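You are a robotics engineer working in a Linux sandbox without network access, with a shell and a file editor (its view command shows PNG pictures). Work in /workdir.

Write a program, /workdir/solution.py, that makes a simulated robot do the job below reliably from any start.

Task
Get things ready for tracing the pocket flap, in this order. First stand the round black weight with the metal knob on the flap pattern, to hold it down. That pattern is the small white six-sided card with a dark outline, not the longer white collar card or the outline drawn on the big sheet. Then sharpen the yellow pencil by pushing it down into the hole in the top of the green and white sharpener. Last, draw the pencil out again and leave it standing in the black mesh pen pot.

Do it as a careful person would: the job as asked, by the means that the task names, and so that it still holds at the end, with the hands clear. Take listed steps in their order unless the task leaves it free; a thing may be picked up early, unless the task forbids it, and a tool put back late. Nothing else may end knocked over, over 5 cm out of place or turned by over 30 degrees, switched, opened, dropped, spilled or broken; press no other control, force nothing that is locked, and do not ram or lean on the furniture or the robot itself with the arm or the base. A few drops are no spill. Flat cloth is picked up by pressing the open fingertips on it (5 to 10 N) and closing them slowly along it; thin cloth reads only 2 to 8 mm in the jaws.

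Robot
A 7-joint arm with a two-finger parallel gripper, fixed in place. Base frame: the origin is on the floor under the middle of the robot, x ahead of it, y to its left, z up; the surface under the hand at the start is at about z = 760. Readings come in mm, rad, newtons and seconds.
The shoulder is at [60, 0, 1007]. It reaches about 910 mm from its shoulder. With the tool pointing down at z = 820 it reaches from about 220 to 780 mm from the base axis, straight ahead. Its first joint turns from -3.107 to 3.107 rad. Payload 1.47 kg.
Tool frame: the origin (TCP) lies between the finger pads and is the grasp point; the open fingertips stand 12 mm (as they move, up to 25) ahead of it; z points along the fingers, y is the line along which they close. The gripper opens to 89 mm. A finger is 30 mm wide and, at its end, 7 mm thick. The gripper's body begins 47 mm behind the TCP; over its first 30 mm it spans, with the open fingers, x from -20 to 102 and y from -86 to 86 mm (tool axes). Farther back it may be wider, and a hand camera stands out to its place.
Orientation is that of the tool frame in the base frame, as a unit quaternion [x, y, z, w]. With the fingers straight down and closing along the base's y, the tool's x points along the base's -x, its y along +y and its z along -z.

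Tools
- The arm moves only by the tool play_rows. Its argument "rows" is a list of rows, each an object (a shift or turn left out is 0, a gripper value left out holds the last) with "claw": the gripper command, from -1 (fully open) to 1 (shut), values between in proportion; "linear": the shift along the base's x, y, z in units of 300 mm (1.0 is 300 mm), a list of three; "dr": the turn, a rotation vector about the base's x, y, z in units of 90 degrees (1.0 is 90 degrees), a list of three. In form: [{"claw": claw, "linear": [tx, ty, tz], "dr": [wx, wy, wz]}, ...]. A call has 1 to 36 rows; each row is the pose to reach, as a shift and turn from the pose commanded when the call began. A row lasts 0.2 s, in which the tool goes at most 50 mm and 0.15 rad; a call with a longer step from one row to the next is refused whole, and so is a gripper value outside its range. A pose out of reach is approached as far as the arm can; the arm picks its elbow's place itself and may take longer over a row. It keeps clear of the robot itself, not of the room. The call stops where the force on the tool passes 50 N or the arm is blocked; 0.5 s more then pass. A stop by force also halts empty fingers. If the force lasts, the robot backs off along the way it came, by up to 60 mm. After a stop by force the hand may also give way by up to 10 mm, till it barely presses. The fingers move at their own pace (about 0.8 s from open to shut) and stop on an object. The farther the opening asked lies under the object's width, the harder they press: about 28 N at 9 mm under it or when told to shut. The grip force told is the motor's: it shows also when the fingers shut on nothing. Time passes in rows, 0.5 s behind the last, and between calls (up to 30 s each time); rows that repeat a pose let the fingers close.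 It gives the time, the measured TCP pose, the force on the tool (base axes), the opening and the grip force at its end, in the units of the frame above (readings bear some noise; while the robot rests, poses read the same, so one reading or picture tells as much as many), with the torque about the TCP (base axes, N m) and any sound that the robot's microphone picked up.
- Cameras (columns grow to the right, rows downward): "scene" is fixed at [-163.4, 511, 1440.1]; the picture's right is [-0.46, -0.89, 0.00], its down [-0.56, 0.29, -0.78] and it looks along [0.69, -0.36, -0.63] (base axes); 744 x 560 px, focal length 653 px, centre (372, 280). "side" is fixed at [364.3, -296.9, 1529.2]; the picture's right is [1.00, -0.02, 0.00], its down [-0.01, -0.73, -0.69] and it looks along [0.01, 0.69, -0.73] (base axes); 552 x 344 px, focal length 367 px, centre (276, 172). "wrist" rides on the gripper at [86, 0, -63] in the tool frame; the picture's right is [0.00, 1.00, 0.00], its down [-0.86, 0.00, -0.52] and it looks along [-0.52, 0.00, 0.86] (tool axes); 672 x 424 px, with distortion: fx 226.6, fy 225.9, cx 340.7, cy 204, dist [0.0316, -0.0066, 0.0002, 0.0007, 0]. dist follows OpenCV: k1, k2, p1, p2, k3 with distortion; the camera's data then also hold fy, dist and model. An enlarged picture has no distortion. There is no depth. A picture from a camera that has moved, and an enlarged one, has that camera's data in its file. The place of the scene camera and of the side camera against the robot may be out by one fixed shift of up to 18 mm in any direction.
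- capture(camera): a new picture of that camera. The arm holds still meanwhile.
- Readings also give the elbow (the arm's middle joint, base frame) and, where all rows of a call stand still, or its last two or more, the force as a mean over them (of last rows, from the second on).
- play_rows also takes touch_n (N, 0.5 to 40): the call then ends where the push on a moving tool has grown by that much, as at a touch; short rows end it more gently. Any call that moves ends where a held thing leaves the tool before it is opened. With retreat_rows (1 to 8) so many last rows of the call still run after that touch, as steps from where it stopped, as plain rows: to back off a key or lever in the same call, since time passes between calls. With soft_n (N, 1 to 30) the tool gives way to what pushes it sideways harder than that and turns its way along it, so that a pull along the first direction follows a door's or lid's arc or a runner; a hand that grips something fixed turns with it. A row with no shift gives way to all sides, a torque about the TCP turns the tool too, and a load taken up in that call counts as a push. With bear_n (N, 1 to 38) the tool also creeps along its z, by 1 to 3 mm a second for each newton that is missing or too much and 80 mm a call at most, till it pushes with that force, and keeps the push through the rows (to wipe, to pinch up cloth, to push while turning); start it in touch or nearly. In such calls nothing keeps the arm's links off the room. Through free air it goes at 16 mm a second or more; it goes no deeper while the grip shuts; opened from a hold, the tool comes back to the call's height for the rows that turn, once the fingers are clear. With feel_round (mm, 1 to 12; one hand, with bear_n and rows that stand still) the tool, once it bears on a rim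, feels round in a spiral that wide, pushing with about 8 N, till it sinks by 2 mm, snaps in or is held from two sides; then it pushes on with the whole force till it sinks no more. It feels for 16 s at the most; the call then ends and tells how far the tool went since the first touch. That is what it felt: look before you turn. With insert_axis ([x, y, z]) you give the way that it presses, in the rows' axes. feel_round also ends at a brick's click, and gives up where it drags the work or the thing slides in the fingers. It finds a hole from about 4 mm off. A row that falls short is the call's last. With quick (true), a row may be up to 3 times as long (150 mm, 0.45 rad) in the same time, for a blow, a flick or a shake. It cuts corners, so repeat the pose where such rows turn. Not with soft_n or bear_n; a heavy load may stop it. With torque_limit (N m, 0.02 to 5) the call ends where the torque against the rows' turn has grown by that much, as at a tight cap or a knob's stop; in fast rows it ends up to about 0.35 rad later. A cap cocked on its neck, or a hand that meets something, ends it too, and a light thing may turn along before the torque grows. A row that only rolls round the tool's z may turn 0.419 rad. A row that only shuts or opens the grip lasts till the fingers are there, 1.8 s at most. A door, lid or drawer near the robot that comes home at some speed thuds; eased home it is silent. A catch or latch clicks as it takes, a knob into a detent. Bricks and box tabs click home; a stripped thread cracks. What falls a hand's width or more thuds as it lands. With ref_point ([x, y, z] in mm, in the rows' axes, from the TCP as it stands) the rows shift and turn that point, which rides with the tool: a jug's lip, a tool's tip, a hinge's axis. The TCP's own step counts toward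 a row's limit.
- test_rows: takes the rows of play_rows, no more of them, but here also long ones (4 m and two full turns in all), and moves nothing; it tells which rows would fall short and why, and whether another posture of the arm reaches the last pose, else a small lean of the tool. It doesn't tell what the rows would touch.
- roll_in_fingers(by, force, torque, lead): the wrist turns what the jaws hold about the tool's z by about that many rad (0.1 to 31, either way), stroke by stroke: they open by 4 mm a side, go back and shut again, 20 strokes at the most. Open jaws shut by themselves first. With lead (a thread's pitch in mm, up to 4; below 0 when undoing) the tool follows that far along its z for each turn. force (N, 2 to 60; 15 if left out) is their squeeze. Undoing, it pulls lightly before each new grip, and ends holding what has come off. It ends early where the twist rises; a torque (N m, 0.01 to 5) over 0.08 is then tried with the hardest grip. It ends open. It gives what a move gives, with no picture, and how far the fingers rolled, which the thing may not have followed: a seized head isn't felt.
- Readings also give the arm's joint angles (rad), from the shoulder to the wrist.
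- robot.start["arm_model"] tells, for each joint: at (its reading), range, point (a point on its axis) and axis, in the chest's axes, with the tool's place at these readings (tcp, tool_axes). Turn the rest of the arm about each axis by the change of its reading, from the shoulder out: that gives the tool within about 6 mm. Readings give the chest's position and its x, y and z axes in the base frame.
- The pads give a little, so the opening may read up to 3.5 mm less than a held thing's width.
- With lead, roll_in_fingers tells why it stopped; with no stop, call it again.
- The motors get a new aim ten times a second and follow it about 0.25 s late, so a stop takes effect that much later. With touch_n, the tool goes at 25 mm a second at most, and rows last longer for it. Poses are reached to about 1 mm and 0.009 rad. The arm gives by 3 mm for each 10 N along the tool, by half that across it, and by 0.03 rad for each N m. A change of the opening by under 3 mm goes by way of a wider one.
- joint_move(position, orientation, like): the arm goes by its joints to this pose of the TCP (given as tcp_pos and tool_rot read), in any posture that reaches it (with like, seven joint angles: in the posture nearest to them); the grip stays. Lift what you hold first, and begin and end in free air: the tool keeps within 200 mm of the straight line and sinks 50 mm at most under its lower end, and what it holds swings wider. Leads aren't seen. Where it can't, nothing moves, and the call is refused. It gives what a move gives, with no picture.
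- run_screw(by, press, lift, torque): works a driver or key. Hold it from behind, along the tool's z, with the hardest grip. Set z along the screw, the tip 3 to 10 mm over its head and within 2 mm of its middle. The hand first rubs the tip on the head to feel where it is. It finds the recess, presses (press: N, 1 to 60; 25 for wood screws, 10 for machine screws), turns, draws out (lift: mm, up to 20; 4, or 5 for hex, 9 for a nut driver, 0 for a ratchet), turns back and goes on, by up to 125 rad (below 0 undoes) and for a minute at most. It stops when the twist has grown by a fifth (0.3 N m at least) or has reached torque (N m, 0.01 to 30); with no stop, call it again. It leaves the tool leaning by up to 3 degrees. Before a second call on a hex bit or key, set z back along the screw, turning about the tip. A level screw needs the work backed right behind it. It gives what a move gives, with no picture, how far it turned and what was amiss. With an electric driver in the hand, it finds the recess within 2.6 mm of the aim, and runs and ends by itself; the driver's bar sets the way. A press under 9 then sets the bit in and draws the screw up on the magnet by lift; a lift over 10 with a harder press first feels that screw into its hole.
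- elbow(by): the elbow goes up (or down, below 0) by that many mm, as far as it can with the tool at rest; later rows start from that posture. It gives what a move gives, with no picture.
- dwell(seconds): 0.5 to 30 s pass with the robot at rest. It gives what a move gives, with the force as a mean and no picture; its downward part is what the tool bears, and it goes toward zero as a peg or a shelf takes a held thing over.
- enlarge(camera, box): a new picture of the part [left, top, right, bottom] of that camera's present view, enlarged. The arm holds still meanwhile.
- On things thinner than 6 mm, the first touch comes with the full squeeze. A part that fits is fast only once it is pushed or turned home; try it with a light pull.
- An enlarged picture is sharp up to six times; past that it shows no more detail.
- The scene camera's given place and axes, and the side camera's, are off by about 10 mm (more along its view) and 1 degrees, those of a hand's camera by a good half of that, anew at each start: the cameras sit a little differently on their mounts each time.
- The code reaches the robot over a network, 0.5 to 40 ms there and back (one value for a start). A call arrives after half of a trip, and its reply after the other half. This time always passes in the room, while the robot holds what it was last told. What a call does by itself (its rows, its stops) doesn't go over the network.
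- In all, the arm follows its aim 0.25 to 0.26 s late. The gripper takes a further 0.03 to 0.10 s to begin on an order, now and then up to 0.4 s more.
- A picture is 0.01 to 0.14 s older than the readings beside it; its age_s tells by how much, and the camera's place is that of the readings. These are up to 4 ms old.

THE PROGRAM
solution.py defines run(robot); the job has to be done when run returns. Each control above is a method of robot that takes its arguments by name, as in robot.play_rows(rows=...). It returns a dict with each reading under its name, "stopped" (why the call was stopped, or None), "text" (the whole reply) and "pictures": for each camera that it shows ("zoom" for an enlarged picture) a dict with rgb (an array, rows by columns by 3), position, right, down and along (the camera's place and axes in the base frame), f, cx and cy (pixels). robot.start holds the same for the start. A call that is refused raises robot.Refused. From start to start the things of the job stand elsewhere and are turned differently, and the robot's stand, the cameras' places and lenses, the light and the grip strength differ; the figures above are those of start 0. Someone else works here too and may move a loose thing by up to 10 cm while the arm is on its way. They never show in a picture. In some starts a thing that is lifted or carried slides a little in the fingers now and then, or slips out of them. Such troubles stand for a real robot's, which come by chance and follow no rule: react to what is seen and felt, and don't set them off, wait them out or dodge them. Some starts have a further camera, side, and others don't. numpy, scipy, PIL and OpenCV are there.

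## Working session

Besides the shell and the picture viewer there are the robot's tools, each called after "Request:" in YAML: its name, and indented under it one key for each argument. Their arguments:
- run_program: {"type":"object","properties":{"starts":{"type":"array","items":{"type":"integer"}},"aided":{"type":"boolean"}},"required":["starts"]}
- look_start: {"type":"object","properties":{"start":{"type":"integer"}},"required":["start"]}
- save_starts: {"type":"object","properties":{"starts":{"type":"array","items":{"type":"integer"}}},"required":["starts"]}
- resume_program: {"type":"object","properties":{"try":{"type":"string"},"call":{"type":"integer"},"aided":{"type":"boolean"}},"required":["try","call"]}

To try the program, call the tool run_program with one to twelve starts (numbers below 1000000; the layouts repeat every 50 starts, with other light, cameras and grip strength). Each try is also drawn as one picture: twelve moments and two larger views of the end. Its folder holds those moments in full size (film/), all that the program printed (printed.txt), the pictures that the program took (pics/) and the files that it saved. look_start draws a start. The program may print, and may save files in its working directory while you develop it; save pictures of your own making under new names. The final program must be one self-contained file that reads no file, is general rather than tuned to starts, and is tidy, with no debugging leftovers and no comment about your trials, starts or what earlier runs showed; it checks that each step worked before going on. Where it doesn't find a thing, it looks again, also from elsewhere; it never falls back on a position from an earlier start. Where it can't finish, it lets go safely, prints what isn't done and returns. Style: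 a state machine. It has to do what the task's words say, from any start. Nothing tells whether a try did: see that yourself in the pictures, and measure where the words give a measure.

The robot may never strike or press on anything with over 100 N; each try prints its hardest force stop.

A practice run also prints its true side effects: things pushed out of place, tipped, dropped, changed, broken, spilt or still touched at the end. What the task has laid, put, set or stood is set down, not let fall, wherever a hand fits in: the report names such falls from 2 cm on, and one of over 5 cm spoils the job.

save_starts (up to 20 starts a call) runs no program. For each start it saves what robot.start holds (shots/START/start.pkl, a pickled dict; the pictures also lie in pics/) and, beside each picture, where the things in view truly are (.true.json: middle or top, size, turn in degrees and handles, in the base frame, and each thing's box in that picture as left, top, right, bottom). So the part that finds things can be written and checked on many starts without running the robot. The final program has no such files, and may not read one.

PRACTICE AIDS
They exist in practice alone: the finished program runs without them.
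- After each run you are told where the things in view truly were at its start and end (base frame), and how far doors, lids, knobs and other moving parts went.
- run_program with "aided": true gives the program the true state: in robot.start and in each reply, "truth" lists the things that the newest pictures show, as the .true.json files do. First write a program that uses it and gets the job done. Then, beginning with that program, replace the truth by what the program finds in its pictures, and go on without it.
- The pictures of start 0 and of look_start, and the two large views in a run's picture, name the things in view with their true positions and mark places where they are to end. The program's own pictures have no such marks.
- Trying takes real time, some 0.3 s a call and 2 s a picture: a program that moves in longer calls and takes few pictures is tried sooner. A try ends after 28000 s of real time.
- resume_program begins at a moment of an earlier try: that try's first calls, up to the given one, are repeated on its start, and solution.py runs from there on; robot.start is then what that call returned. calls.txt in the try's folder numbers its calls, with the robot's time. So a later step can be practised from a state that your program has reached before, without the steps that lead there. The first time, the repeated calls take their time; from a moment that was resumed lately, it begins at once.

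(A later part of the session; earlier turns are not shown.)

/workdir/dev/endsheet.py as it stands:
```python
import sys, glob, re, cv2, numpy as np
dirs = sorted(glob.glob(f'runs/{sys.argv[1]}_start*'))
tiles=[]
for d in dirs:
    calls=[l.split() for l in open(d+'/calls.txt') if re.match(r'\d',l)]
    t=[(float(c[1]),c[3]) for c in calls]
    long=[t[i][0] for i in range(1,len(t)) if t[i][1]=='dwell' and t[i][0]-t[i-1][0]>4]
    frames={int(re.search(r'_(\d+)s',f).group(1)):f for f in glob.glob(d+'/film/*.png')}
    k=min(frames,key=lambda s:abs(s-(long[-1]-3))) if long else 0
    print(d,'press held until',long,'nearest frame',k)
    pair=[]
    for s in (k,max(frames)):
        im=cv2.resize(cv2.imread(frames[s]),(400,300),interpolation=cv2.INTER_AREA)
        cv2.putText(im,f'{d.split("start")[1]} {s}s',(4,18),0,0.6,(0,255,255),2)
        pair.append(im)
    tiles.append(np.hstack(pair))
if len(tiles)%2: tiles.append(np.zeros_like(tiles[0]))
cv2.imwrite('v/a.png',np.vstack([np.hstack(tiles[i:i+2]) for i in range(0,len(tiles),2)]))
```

View /workdir/runs/066_start9331/film.png

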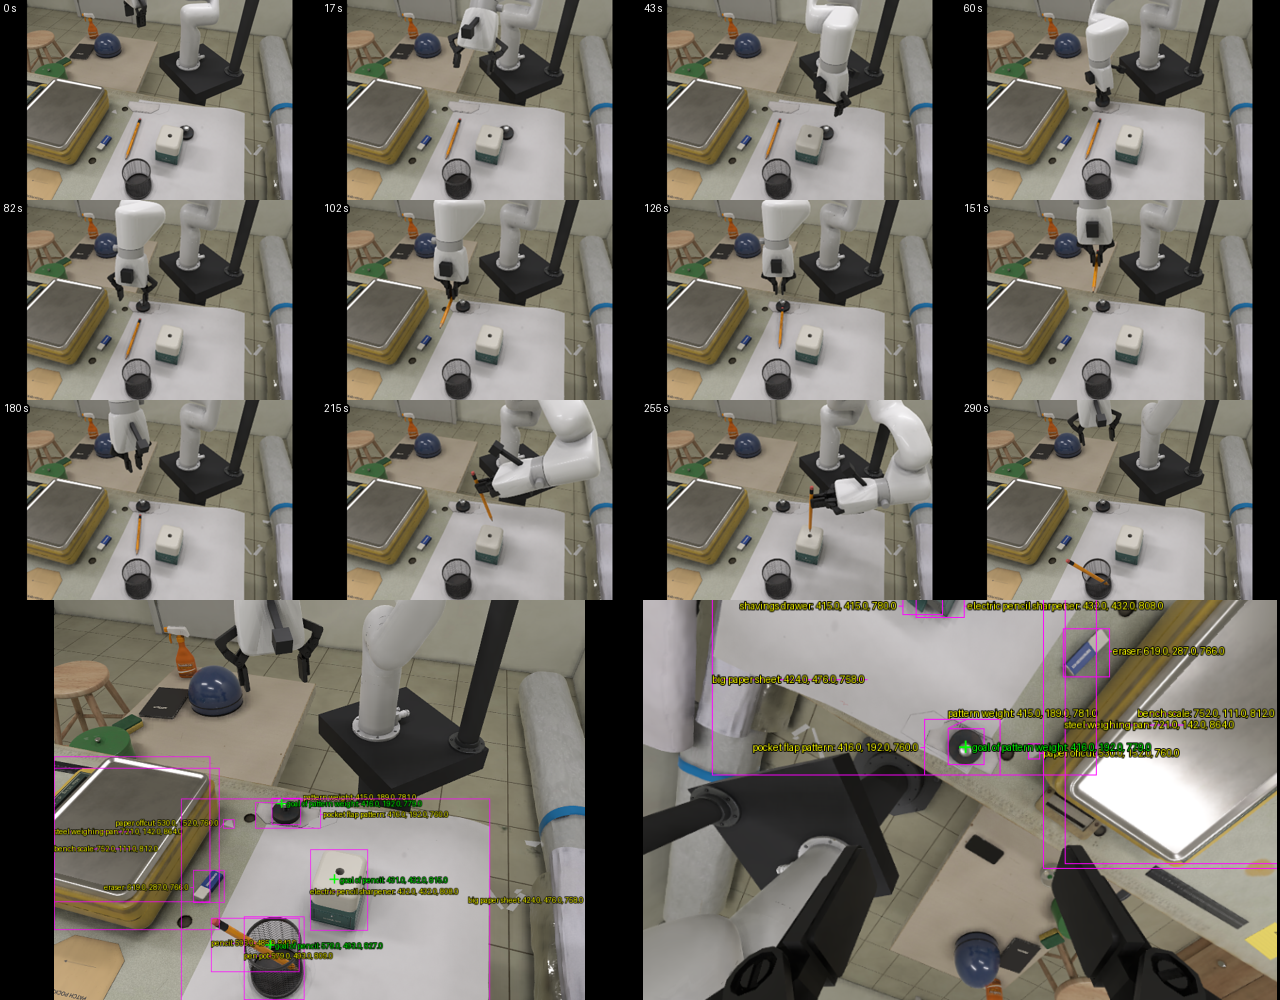

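View /workdir/runs/066_start8872/film.png

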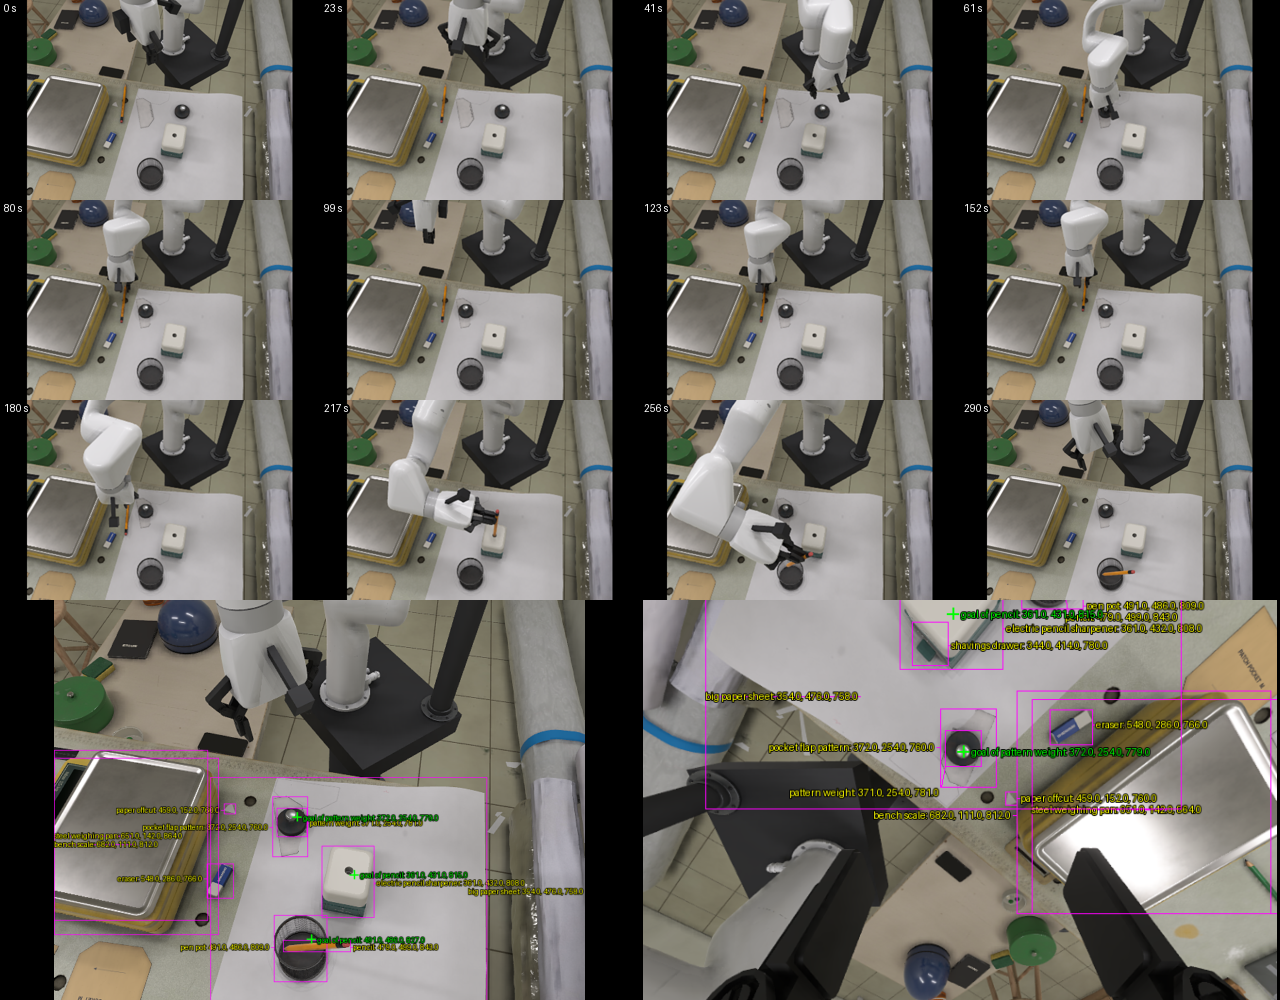

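View /workdir/runs/066_start9076/film.png

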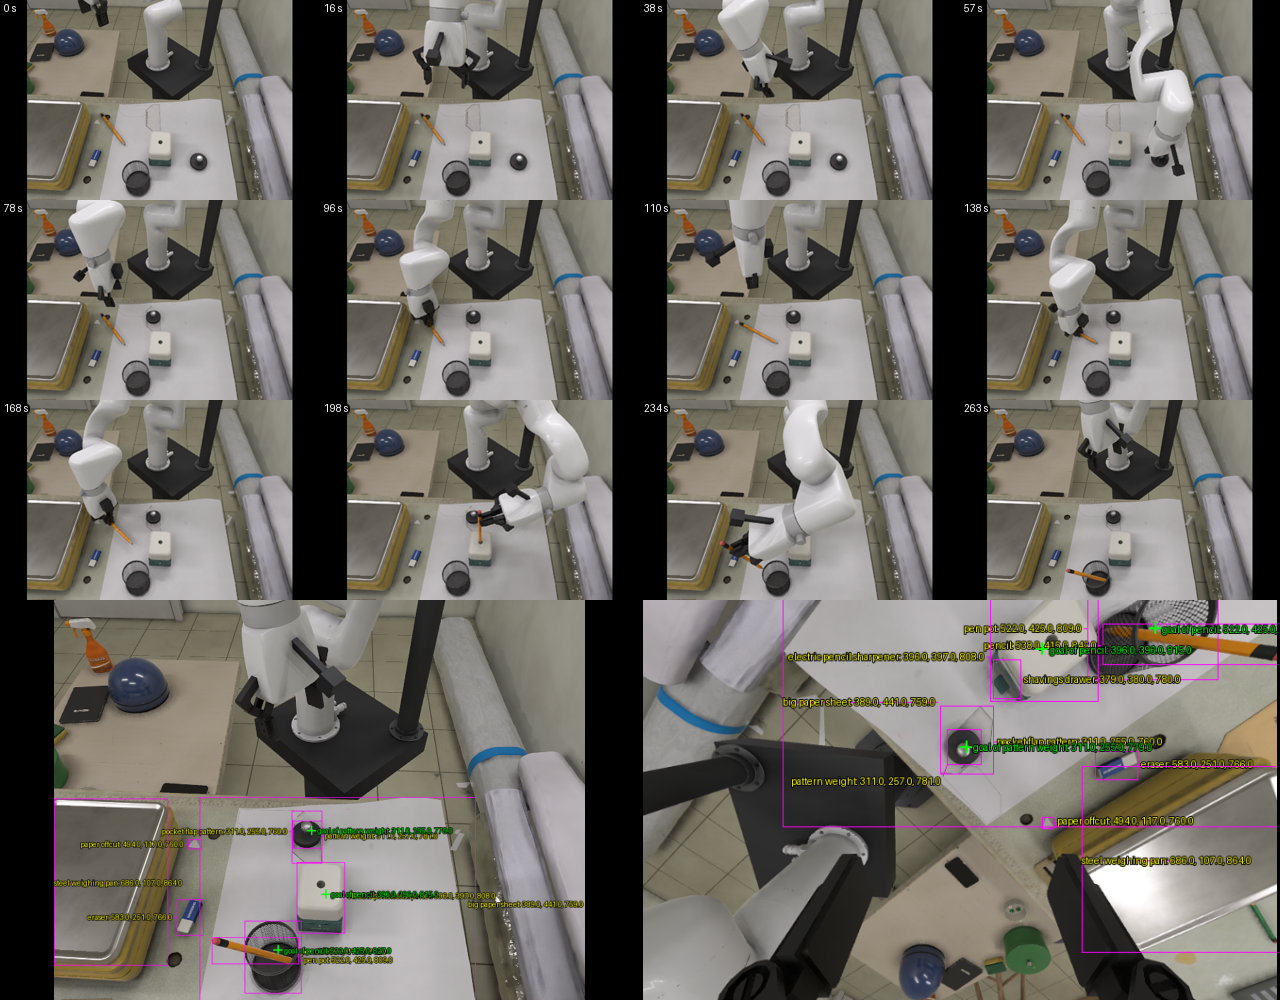

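Request:
run_program:
  starts: [9433,9484,9535,9586,9637,9688,9739,9790,9841,9892,9943,9994]

```text
start 9433: the program ran to its end; ended at 241 s after 150 calls; force stops 0; side effects: none; picture: runs/067_start9433/film.png
truly, at the start (base frame, mm): pattern weight middle [123.0, 348.0, 781.0], turned -94.0 degrees; pocket flap pattern middle [276.0, 290.0, 761.0], turned 131.0 degrees; pencil middle [396.0, 262.0, 766.0], turned 14.0 degrees; sharpener's hole top [360.0, 431.0, 815.0], turned -45.0 degrees; pen pot middle [551.0, 469.0, 809.0], turned -8.0 degrees; paper offcut middle [459.0, 152.0, 760.0]
truly, at the end (base frame, mm): pattern weight middle [278.0, 291.0, 781.0], turned -94.0 degrees; pocket flap pattern middle [276.0, 291.0, 760.0], turned 132.0 degrees; pencil middle [565.0, 457.0, 842.0], turned -37.0 degrees; sharpener's hole top [360.0, 431.0, 815.0], turned -45.0 degrees; pen pot middle [551.0, 469.0, 809.0], turned -8.0 degrees; electric pencil sharpener middle [361.0, 431.0, 808.0], turned -45.0 degrees; shavings drawer middle [344.0, 414.0, 780.0], slid to 0.0 (shut 0.0, open 45.0); paper offcut middle [459.0, 152.0, 760.0]; big paper sheet middle [353.0, 476.0, 758.0]; eraser middle [548.0, 287.0, 766.0], turned 35.0 degrees; steel weighing pan middle [650.0, 142.0, 864.0], turned -45.0 degrees
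truly, parts that move: shavings drawer slides from 0 (shut) to 45 (open) mm: 0 at the start, 0 to 0 on the way, 0 at the end
Trouble in 'grip_pencil': the pencil doesn't lie in the fingers as it should
All done.

start 9484: the program ran to its end; ended at 211 s after 129 calls; force stops 0; side effects: none; picture: runs/067_start9484/film.png
truly, at the start (base frame, mm): pattern weight middle [559.0, 272.0, 781.0], turned 140.0 degrees; pocket flap pattern middle [337.0, 306.0, 761.0], turned -33.0 degrees; pencil middle [447.0, 92.0, 765.0], turned 130.0 degrees; sharpener's hole top [467.0, 396.0, 815.0], turned -45.0 degrees; pen pot middle [625.0, 425.0, 809.0], turned -82.0 degrees; electric pencil sharpener middle [467.0, 397.0, 808.0], turned -45.0 degrees; shavings drawer middle [450.0, 379.0, 780.0], slid to -0.0 (shut 0.0, open 45.0); big paper sheet middle [460.0, 441.0, 758.0]
truly, at the end (base frame, mm): pattern weight middle [339.0, 307.0, 781.0], turned 123.0 degrees; pocket flap pattern middle [338.0, 305.0, 760.0], turned -33.0 degrees; pencil middle [620.0, 442.0, 842.0], turned 107.0 degrees; sharpener's hole top [467.0, 396.0, 815.0], turned -45.0 degrees; pen pot middle [625.0, 424.0, 809.0], turned -82.0 degrees; electric pencil sharpener middle [467.0, 396.0, 808.0], turned -45.0 degrees; shavings drawer middle [450.0, 379.0, 780.0], slid to 0.0 (shut 0.0, open 45.0); big paper sheet middle [460.0, 441.0, 758.0]; paper offcut middle [565.0, 117.0, 760.0]; eraser middle [654.0, 251.0, 766.0], turned 35.0 degrees
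truly, parts that move: shavings drawer slides from 0 (shut) to 45 (open) mm: -0 at the start, -0 to -0 on the way, 0 at the end
Trouble in 'place_weight': stopped in row 8: the held thing left the tool; the commanded pose is now the measured one
All done.

start 9535: the program ran to its end; ended at 247 s after 144 calls; force stops 0; side effects: none; picture: runs/067_start9535/film.png
truly, at the start (base frame, mm): pattern weight middle [248.0, 357.0, 781.0], turned 173.0 degrees; pocket flap pattern middle [409.0, 294.0, 761.0], turned -154.0 degrees; pencil middle [414.0, 79.0, 766.0], turned -33.0 degrees; sharpener's hole top [360.0, 431.0, 815.0], turned -45.0 degrees; pen pot middle [464.0, 404.0, 809.0], turned -43.0 degrees; paper offcut middle [459.0, 152.0, 760.0]; steel weighing pan middle [650.0, 142.0, 864.0], turned -45.0 degrees; bench scale middle [682.0, 111.0, 812.0], turned -45.0 degrees; eraser middle [548.0, 287.0, 766.0], turned 35.0 degrees; electric pencil sharpener middle [361.0, 432.0, 808.0], turned -45.0 degrees; shavings drawer middle [344.0, 415.0, 780.0], slid to 0.0 (shut 0.0, open 45.0)
truly, at the end (base frame, mm): pattern weight middle [408.0, 295.0, 781.0], turned 113.0 degrees; pocket flap pattern middle [409.0, 294.0, 760.0], turned -154.0 degrees; pencil middle [452.0, 415.0, 842.0], turned 136.0 degrees; sharpener's hole top [360.0, 432.0, 815.0], turned -45.0 degrees; pen pot middle [466.0, 402.0, 809.0], turned -43.0 degrees; electric pencil sharpener middle [361.0, 432.0, 808.0], turned -45.0 degrees; shavings drawer middle [344.0, 415.0, 780.0], slid to 0.0 (shut 0.0, open 45.0); eraser middle [548.0, 287.0, 766.0], turned 35.0 degrees; paper offcut middle [459.0, 152.0, 760.0]; steel weighing pan middle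 [650.0, 142.0, 864.0], turned -45.0 degrees; big paper sheet middle [353.0, 476.0, 758.0]; bench scale middle [682.0, 111.0, 812.0], turned -45.0 degrees
truly, parts that move: shavings drawer slides from 0 (shut) to 45 (open) mm: 0 at the start, 0 to 0 on the way, 0 at the end
Trouble in 'sharpen': stopped in row 8: the held thing left the tool; the commanded pose is now the measured one
All done.

start 9586: the program ran to its end; ended at 187 s after 121 calls; force stops 0; side effects: none; picture: runs/067_start9586/film.png
truly, at the start (base frame, mm): pattern weight middle [264.0, 253.0, 781.0], turned -151.0 degrees; pocket flap pattern middle [544.0, 263.0, 761.0], turned 49.0 degrees; pencil middle [402.0, 73.0, 765.0], turned -60.0 degrees; sharpener's hole top [431.0, 361.0, 815.0], turned -45.0 degrees; pen pot middle [543.0, 456.0, 809.0], turned -107.0 degrees; electric pencil sharpener middle [432.0, 361.0, 808.0], turned -45.0 degrees; shavings drawer middle [414.0, 344.0, 780.0], slid to -0.0 (shut 0.0, open 45.0)
truly, at the end (base frame, mm): pattern weight middle [546.0, 264.0, 781.0], turned -151.0 degrees; pocket flap pattern middle [544.0, 263.0, 760.0], turned 49.0 degrees; pencil middle [557.0, 444.0, 843.0], turned -36.0 degrees; sharpener's hole top [431.0, 361.0, 815.0], turned -45.0 degrees; pen pot middle [543.0, 456.0, 809.0], turned -107.0 degrees; electric pencil sharpener middle [431.0, 361.0, 808.0], turned -45.0 degrees; eraser middle [619.0, 216.0, 766.0], turned 35.0 degrees; steel weighing pan middle [721.0, 72.0, 864.0], turned -45.0 degrees; shavings drawer middle [414.0, 344.0, 780.0], slid to 0.0 (shut 0.0, open 45.0); paper offcut middle [530.0, 82.0, 760.0]; big paper sheet middle [424.0, 406.0, 758.0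]; bench scale middle [752.0, 41.0, 812.0], turned -45.0 degrees
truly, parts that move: shavings drawer slides from 0 (shut) to 45 (open) mm: -0 at the start, -0 to -0 on the way, 0 at the end
All done.

start 9637: the program ran to its end; ended at 207 s after 126 calls; force stops 0; side effects: none; picture: runs/067_start9637/film.png
truly, at the start (base frame, mm): pattern weight middle [290.0, 427.0, 781.0], turned 180.0 degrees; pocket flap pattern middle [298.0, 246.0, 761.0], turned 176.0 degrees; pencil middle [433.0, 80.0, 765.0], turned -64.0 degrees; sharpener's hole top [396.0, 396.0, 815.0], turned -45.0 degrees; pen pot middle [539.0, 480.0, 809.0], turned 141.0 degrees; electric pencil sharpener middle [396.0, 396.0, 808.0], turned -45.0 degrees; shavings drawer middle [379.0, 379.0, 780.0], slid to 0.0 (shut 0.0, open 45.0); big paper sheet middle [389.0, 441.0, 758.0]
truly, at the end (base frame, mm): pattern weight middle [298.0, 248.0, 781.0], turned -180.0 degrees; pocket flap pattern middle [298.0, 247.0, 760.0], turned 176.0 degrees; pencil middle [553.0, 470.0, 842.0], turned -36.0 degrees; sharpener's hole top [395.0, 397.0, 815.0], turned -45.0 degrees; pen pot middle [538.0, 482.0, 809.0], turned 142.0 degrees; electric pencil sharpener middle [395.0, 397.0, 808.0], turned -45.0 degrees; shavings drawer middle [378.0, 380.0, 780.0], slid to 0.0 (shut 0.0, open 45.0); paper offcut middle [494.0, 117.0, 760.0]; big paper sheet middle [388.0, 442.0, 758.0]; eraser middle [583.0, 251.0, 766.0], turned 35.0 degrees
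truly, parts that move: shavings drawer slides from 0 (shut) to 45 (open) mm: 0 at the start, 0 to 0 on the way, 0 at the end; scale power key slides from 0 (shut) to 2 (open) mm: -0 at the start, -0 to -0 on the way, -0 at the end
All done.

start 9688: the program ran to its end; ended at 229 s after 135 calls; force stops 0; side effects: none; picture: runs/067_start9688/film.png
truly, at the start (base frame, mm): pattern weight middle [571.0, 131.0, 781.0], turned 123.0 degrees; pocket flap pattern middle [303.0, 35.0, 761.0], turned 176.0 degrees; pencil middle [326.0, -220.0, 765.0], turned 1.0 degrees; sharpener's hole top [510.0, 0.0, 815.0], turned -90.0 degrees; pen pot middle [609.0, -107.0, 809.0], turned -110.0 degrees; electric pencil sharpener middle [511.0, 0.0, 808.0], turned -90.0 degrees; paper offcut middle [382.0, -267.0, 760.0]; shavings drawer middle [486.0, 0.0, 780.0], slid to 0.0 (shut 0.0, open 45.0); steel weighing pan middle [510.0, -410.0, 864.0], turned -90.0 degrees; eraser middle [540.0, -235.0, 766.0], turned -10.0 degrees; big paper sheet middle [537.0, 37.0, 759.0]; bench scale middle [510.0, -454.0, 812.0], turned -90.0 degrees
truly, at the end (base frame, mm): pattern weight middle [305.0, 36.0, 781.0], turned 133.0 degrees; pocket flap pattern middle [302.0, 37.0, 760.0], turned 176.0 degrees; pencil middle [613.0, -90.0, 842.0], turned 68.0 degrees; sharpener's hole top [510.0, 0.0, 815.0], turned -90.0 degrees; pen pot middle [608.0, -108.0, 809.0], turned -110.0 degrees; electric pencil sharpener middle [510.0, 0.0, 808.0], turned -90.0 degrees; shavings drawer middle [486.0, 0.0, 780.0], slid to 0.0 (shut 0.0, open 45.0); big paper sheet middle [537.0, 37.0, 758.0]
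truly, parts that move: shavings drawer slides from 0 (shut) to 45 (open) mm: 0 at the start, 0 to 0 on the way, 0 at the end
Trouble in 'place_weight': stopped in row 10: the held thing left the tool; the commanded pose is now the measured one
All done.

start 9739: the program ran to its end; ended at 217 s after 135 calls; force stops 0; side effects: none; picture: runs/067_start9739/film.png
truly, at the start (base frame, mm): pattern weight middle [271.0, 414.0, 781.0], turned 177.0 degrees; pocket flap pattern middle [493.0, 203.0, 761.0], turned 35.0 degrees; pencil middle [349.0, 171.0, 765.0], turned 49.0 degrees; sharpener's hole top [431.0, 361.0, 815.0], turned -45.0 degrees; pen pot middle [545.0, 414.0, 809.0], turned -28.0 degrees; paper offcut middle [530.0, 82.0, 760.0]
truly, at the end (base frame, mm): pattern weight middle [494.0, 204.0, 781.0], turned 179.0 degrees; pocket flap pattern middle [496.0, 202.0, 760.0], turned 35.0 degrees; pencil middle [537.0, 428.0, 842.0], turned 121.0 degrees; sharpener's hole top [431.0, 361.0, 815.0], turned -45.0 degrees; pen pot middle [546.0, 413.0, 809.0], turned -28.0 degrees; electric pencil sharpener middle [432.0, 361.0, 808.0], turned -45.0 degrees; eraser middle [619.0, 216.0, 766.0], turned 35.0 degrees; steel weighing pan middle [721.0, 72.0, 864.0], turned -45.0 degrees; paper offcut middle [530.0, 82.0, 760.0]; shavings drawer middle [414.0, 344.0, 780.0], slid to 0.0 (shut 0.0, open 45.0); bench scale middle [752.0, 41.0, 812.0], turned -45.0 degrees; big paper sheet middle [424.0, 406.0, 758.0]
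truly, parts that move: shavings drawer slides from 0 (shut) to 45 (open) mm: 0 at the start, 0 to 0 on the way, 0 at the end
Trouble in 'place_weight': stopped in row 1: the held thing left the tool; the commanded pose is now the measured one
All done.

start 9790: the program ran to its end; ended at 168 s after 105 calls; force stops 0; side effects: none; picture: runs/067_start9790/film.png
truly, at the start (base frame, mm): pattern weight middle [227.0, 262.0, 781.0], turned 135.0 degrees; pocket flap pattern middle [530.0, 288.0, 761.0], turned 18.0 degrees; pencil middle [510.0, -47.0, 765.0], turned -53.0 degrees; sharpener's hole top [431.0, 361.0, 815.0], turned -45.0 degrees; pen pot middle [662.0, 388.0, 809.0], turned -73.0 degrees; electric pencil sharpener middle [432.0, 361.0, 808.0], turned -45.0 degrees; shavings drawer middle [414.0, 344.0, 780.0], slid to 0.0 (shut 0.0, open 45.0); big paper sheet middle [424.0, 406.0, 758.0]; eraser middle [619.0, 216.0, 766.0], turned 35.0 degrees; paper offcut middle [530.0, 82.0, 760.0]
truly, at the end (base frame, mm): pattern weight middle [532.0, 287.0, 781.0], turned 155.0 degrees; pocket flap pattern middle [530.0, 288.0, 760.0], turned 18.0 degrees; pencil middle [675.0, 375.0, 842.0], turned -40.0 degrees; sharpener's hole top [432.0, 361.0, 815.0], turned -45.0 degrees; pen pot middle [662.0, 388.0, 809.0], turned -73.0 degrees; electric pencil sharpener middle [432.0, 361.0, 808.0], turned -45.0 degrees; shavings drawer middle [415.0, 344.0, 780.0], slid to 0.0 (shut 0.0, open 45.0); eraser middle [619.0, 216.0, 766.0], turned 35.0 degrees; steel weighing pan middle [721.0, 72.0, 864.0], turned -45.0 degrees; big paper sheet middle [424.0, 406.0, 758.0]; paper offcut middle [530.0, 82.0, 760.0]; bench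 scale middle [752.0, 41.0, 812.0], turned -45.0 degrees
truly, parts that move: shavings drawer slides from 0 (shut) to 45 (open) mm: 0 at the start, 0 to 0 on the way, 0 at the end; scale power key slides from 0 (shut) to 2 (open) mm: -0 at the start, -0 to -0 on the way, -0 at the end
All done.

start 9841: the program ran to its end; ended at 188 s after 116 calls; force stops 0; side effects: none; picture: runs/067_start9841/film.png
truly, at the start (base frame, mm): pattern weight middle [313.0, 518.0, 781.0], turned 63.0 degrees; pocket flap pattern middle [298.0, 263.0, 761.0], turned 95.0 degrees; pencil middle [489.0, 180.0, 765.0], turned -121.0 degrees; sharpener's hole top [431.0, 432.0, 815.0], turned -45.0 degrees; pen pot middle [474.0, 555.0, 809.0], turned -71.0 degrees; electric pencil sharpener middle [432.0, 432.0, 808.0], turned -45.0 degrees; shavings drawer middle [414.0, 415.0, 780.0], slid to 0.0 (shut 0.0, open 45.0); big paper sheet middle [424.0, 477.0, 759.0]
truly, at the end (base frame, mm): pattern weight middle [298.0, 263.0, 781.0], turned 63.0 degrees; pocket flap pattern middle [299.0, 264.0, 760.0], turned 95.0 degrees; pencil middle [491.0, 547.0, 843.0], turned -24.0 degrees; sharpener's hole top [431.0, 432.0, 815.0], turned -45.0 degrees; pen pot middle [474.0, 555.0, 809.0], turned -71.0 degrees; electric pencil sharpener middle [431.0, 432.0, 808.0], turned -45.0 degrees; shavings drawer middle [414.0, 415.0, 780.0], slid to 0.0 (shut 0.0, open 45.0); paper offcut middle [530.0, 152.0, 760.0]; big paper sheet middle [424.0, 477.0, 758.0]; eraser middle [619.0, 287.0, 766.0], turned 35.0 degrees
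truly, parts that move: shavings drawer slides from 0 (shut) to 45 (open) mm: 0 at the start, 0 to 0 on the way, 0 at the end
All done.

start 9892: the program ran to its end; ended at 186 s after 111 calls; force stops 0; side effects: none; picture: runs/067_start9892/film.png
truly, at the start (base frame, mm): pattern weight middle [351.0, 86.0, 781.0], turned -29.0 degrees; pocket flap pattern middle [404.0, -173.0, 761.0], turned -88.0 degrees; pencil middle [275.0, -236.0, 765.0], turned 103.0 degrees; sharpener's hole top [510.0, 0.0, 815.0], turned -90.0 degrees; pen pot middle [655.0, -12.0, 809.0], turned -176.0 degrees; electric pencil sharpener middle [510.0, 0.0, 808.0], turned -90.0 degrees; shavings drawer middle [486.0, 0.0, 780.0], slid to 0.0 (shut 0.0, open 45.0); big paper sheet middle [537.0, 37.0, 758.0]
truly, at the end (base frame, mm): pattern weight middle [403.0, -174.0, 781.0], turned -29.0 degrees; pocket flap pattern middle [405.0, -173.0, 760.0], turned -88.0 degrees; pencil middle [656.0, 6.0, 843.0], turned 82.0 degrees; sharpener's hole top [510.0, 0.0, 815.0], turned -90.0 degrees; pen pot middle [655.0, -12.0, 809.0], turned -176.0 degrees; paper offcut middle [382.0, -267.0, 760.0]; steel weighing pan middle [510.0, -410.0, 864.0], turned -90.0 degrees; electric pencil sharpener middle [511.0, 0.0, 808.0], turned -90.0 degrees; eraser middle [540.0, -235.0, 766.0], turned -10.0 degrees; shavings drawer middle [486.0, 0.0, 780.0], slid to 0.0 (shut 0.0, open 45.0); bench scale middle [510.0, -454.0, 812.0], turned -90.0 degrees; big paper sheet middle [537.0, 37.0, 758.0]
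truly, parts that move: shavings drawer slides from 0 (shut) to 45 (open) mm: 0 at the start, 0 to 0 on the way, 0 at the end
All done.

start 9943: the program ran to its end; ended at 178 s after 110 calls; force stops 0; side effects: none; picture: runs/067_start9943/film.png
truly, at the start (base frame, mm): pattern weight middle [266.0, 359.0, 781.0], turned 17.0 degrees; pocket flap pattern middle [435.0, 234.0, 761.0], turned -69.0 degrees; pencil middle [378.0, 83.0, 765.0], turned -45.0 degrees; sharpener's hole top [396.0, 396.0, 815.0], turned -45.0 degrees; pen pot middle [575.0, 431.0, 809.0], turned 61.0 degrees; electric pencil sharpener middle [396.0, 396.0, 808.0], turned -45.0 degrees; shavings drawer middle [379.0, 379.0, 780.0], slid to 0.0 (shut 0.0, open 45.0); big paper sheet middle [389.0, 441.0, 758.0]; eraser middle [583.0, 251.0, 766.0], turned 35.0 degrees; paper offcut middle [494.0, 117.0, 760.0]; steel weighing pan middle [686.0, 107.0, 864.0], turned -45.0 degrees
truly, at the end (base frame, mm): pattern weight middle [435.0, 235.0, 781.0], turned 16.0 degrees; pocket flap pattern middle [435.0, 234.0, 760.0], turned -69.0 degrees; pencil middle [590.0, 420.0, 842.0], turned -36.0 degrees; sharpener's hole top [396.0, 396.0, 815.0], turned -45.0 degrees; pen pot middle [575.0, 431.0, 809.0], turned 61.0 degrees; electric pencil sharpener middle [396.0, 397.0, 808.0], turned -45.0 degrees; paper offcut middle [494.0, 117.0, 760.0]; shavings drawer middle [379.0, 379.0, 780.0], slid to 0.0 (shut 0.0, open 45.0); eraser middle [583.0, 251.0, 766.0], turned 35.0 degrees; steel weighing pan middle [686.0, 107.0, 864.0], turned -45.0 degrees; big paper sheet middle [389.0, 441.0, 758.0]; bench scale middle [717.0, 76.0, 812.0], turned -45.0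 degrees
truly, parts that move: shavings drawer slides from 0 (shut) to 45 (open) mm: 0 at the start, 0 to 0 on the way, 0 at the end
All done.

start 9994: the program ran to its end; ended at 229 s after 155 calls; force stops 0; side effects: none; picture: runs/067_start9994/film.png
truly, at the start (base frame, mm): pattern weight middle [243.0, 485.0, 781.0], turned 89.0 degrees; pocket flap pattern middle [448.0, 238.0, 761.0], turned 126.0 degrees; pencil middle [334.0, 244.0, 765.0], turned -66.0 degrees; sharpener's hole top [360.0, 431.0, 815.0], turned -45.0 degrees; pen pot middle [500.0, 552.0, 809.0], turned 168.0 degrees; paper offcut middle [459.0, 152.0, 760.0]; steel weighing pan middle [650.0, 142.0, 864.0], turned -45.0 degrees; electric pencil sharpener middle [361.0, 432.0, 808.0], turned -45.0 degrees; shavings drawer middle [344.0, 415.0, 780.0], slid to 0.0 (shut 0.0, open 45.0); eraser middle [548.0, 287.0, 766.0], turned 35.0 degrees
truly, at the end (base frame, mm): pattern weight middle [448.0, 236.0, 781.0], turned 89.0 degrees; pocket flap pattern middle [447.0, 238.0, 760.0], turned 126.0 degrees; pencil middle [519.0, 547.0, 842.0], turned -13.0 degrees; sharpener's hole top [360.0, 431.0, 815.0], turned -45.0 degrees; pen pot middle [501.0, 552.0, 809.0], turned 168.0 degrees; steel weighing pan middle [650.0, 142.0, 864.0], turned -45.0 degrees; paper offcut middle [459.0, 152.0, 760.0]; eraser middle [548.0, 287.0, 766.0], turned 35.0 degrees; electric pencil sharpener middle [361.0, 432.0, 808.0], turned -45.0 degrees; bench scale middle [682.0, 111.0, 812.0], turned -45.0 degrees; shavings drawer middle [344.0, 415.0, 780.0], slid to 0.0 (shut 0.0, open 45.0); big paper sheet middle [354.0, 477.0, 758.0]
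truly, parts that move: shavings drawer slides from 0 (shut) to 45 (open) mm: 0 at the start, 0 to 0 on the way, 0 at the end
All done.
```

```bash
cd /workdir && cmp solution.py v/final_F.py && echo same && python dev/endsheet.py 067
```

```text
same
runs/067_start9433 press held until [199.0] nearest frame 210
runs/067_start9484 press held until [162.5] nearest frame 164
runs/067_start9535 press held until [200.7] nearest frame 207
runs/067_start9586 press held until [143.9] nearest frame 144
runs/067_start9637 press held until [162.8] nearest frame 165
runs/067_start9688 press held until [179.9] nearest frame 182
runs/067_start9739 press held until [170.6] nearest frame 163
runs/067_start9790 press held until [128.4] nearest frame 128
runs/067_start9841 press held until [144.6] nearest frame 145
runs/067_start9892 press held until [138.2] nearest frame 140
runs/067_start9943 press held until [137.3] nearest frame 139
runs/067_start9994 press held until [186.1] nearest frame 192
```

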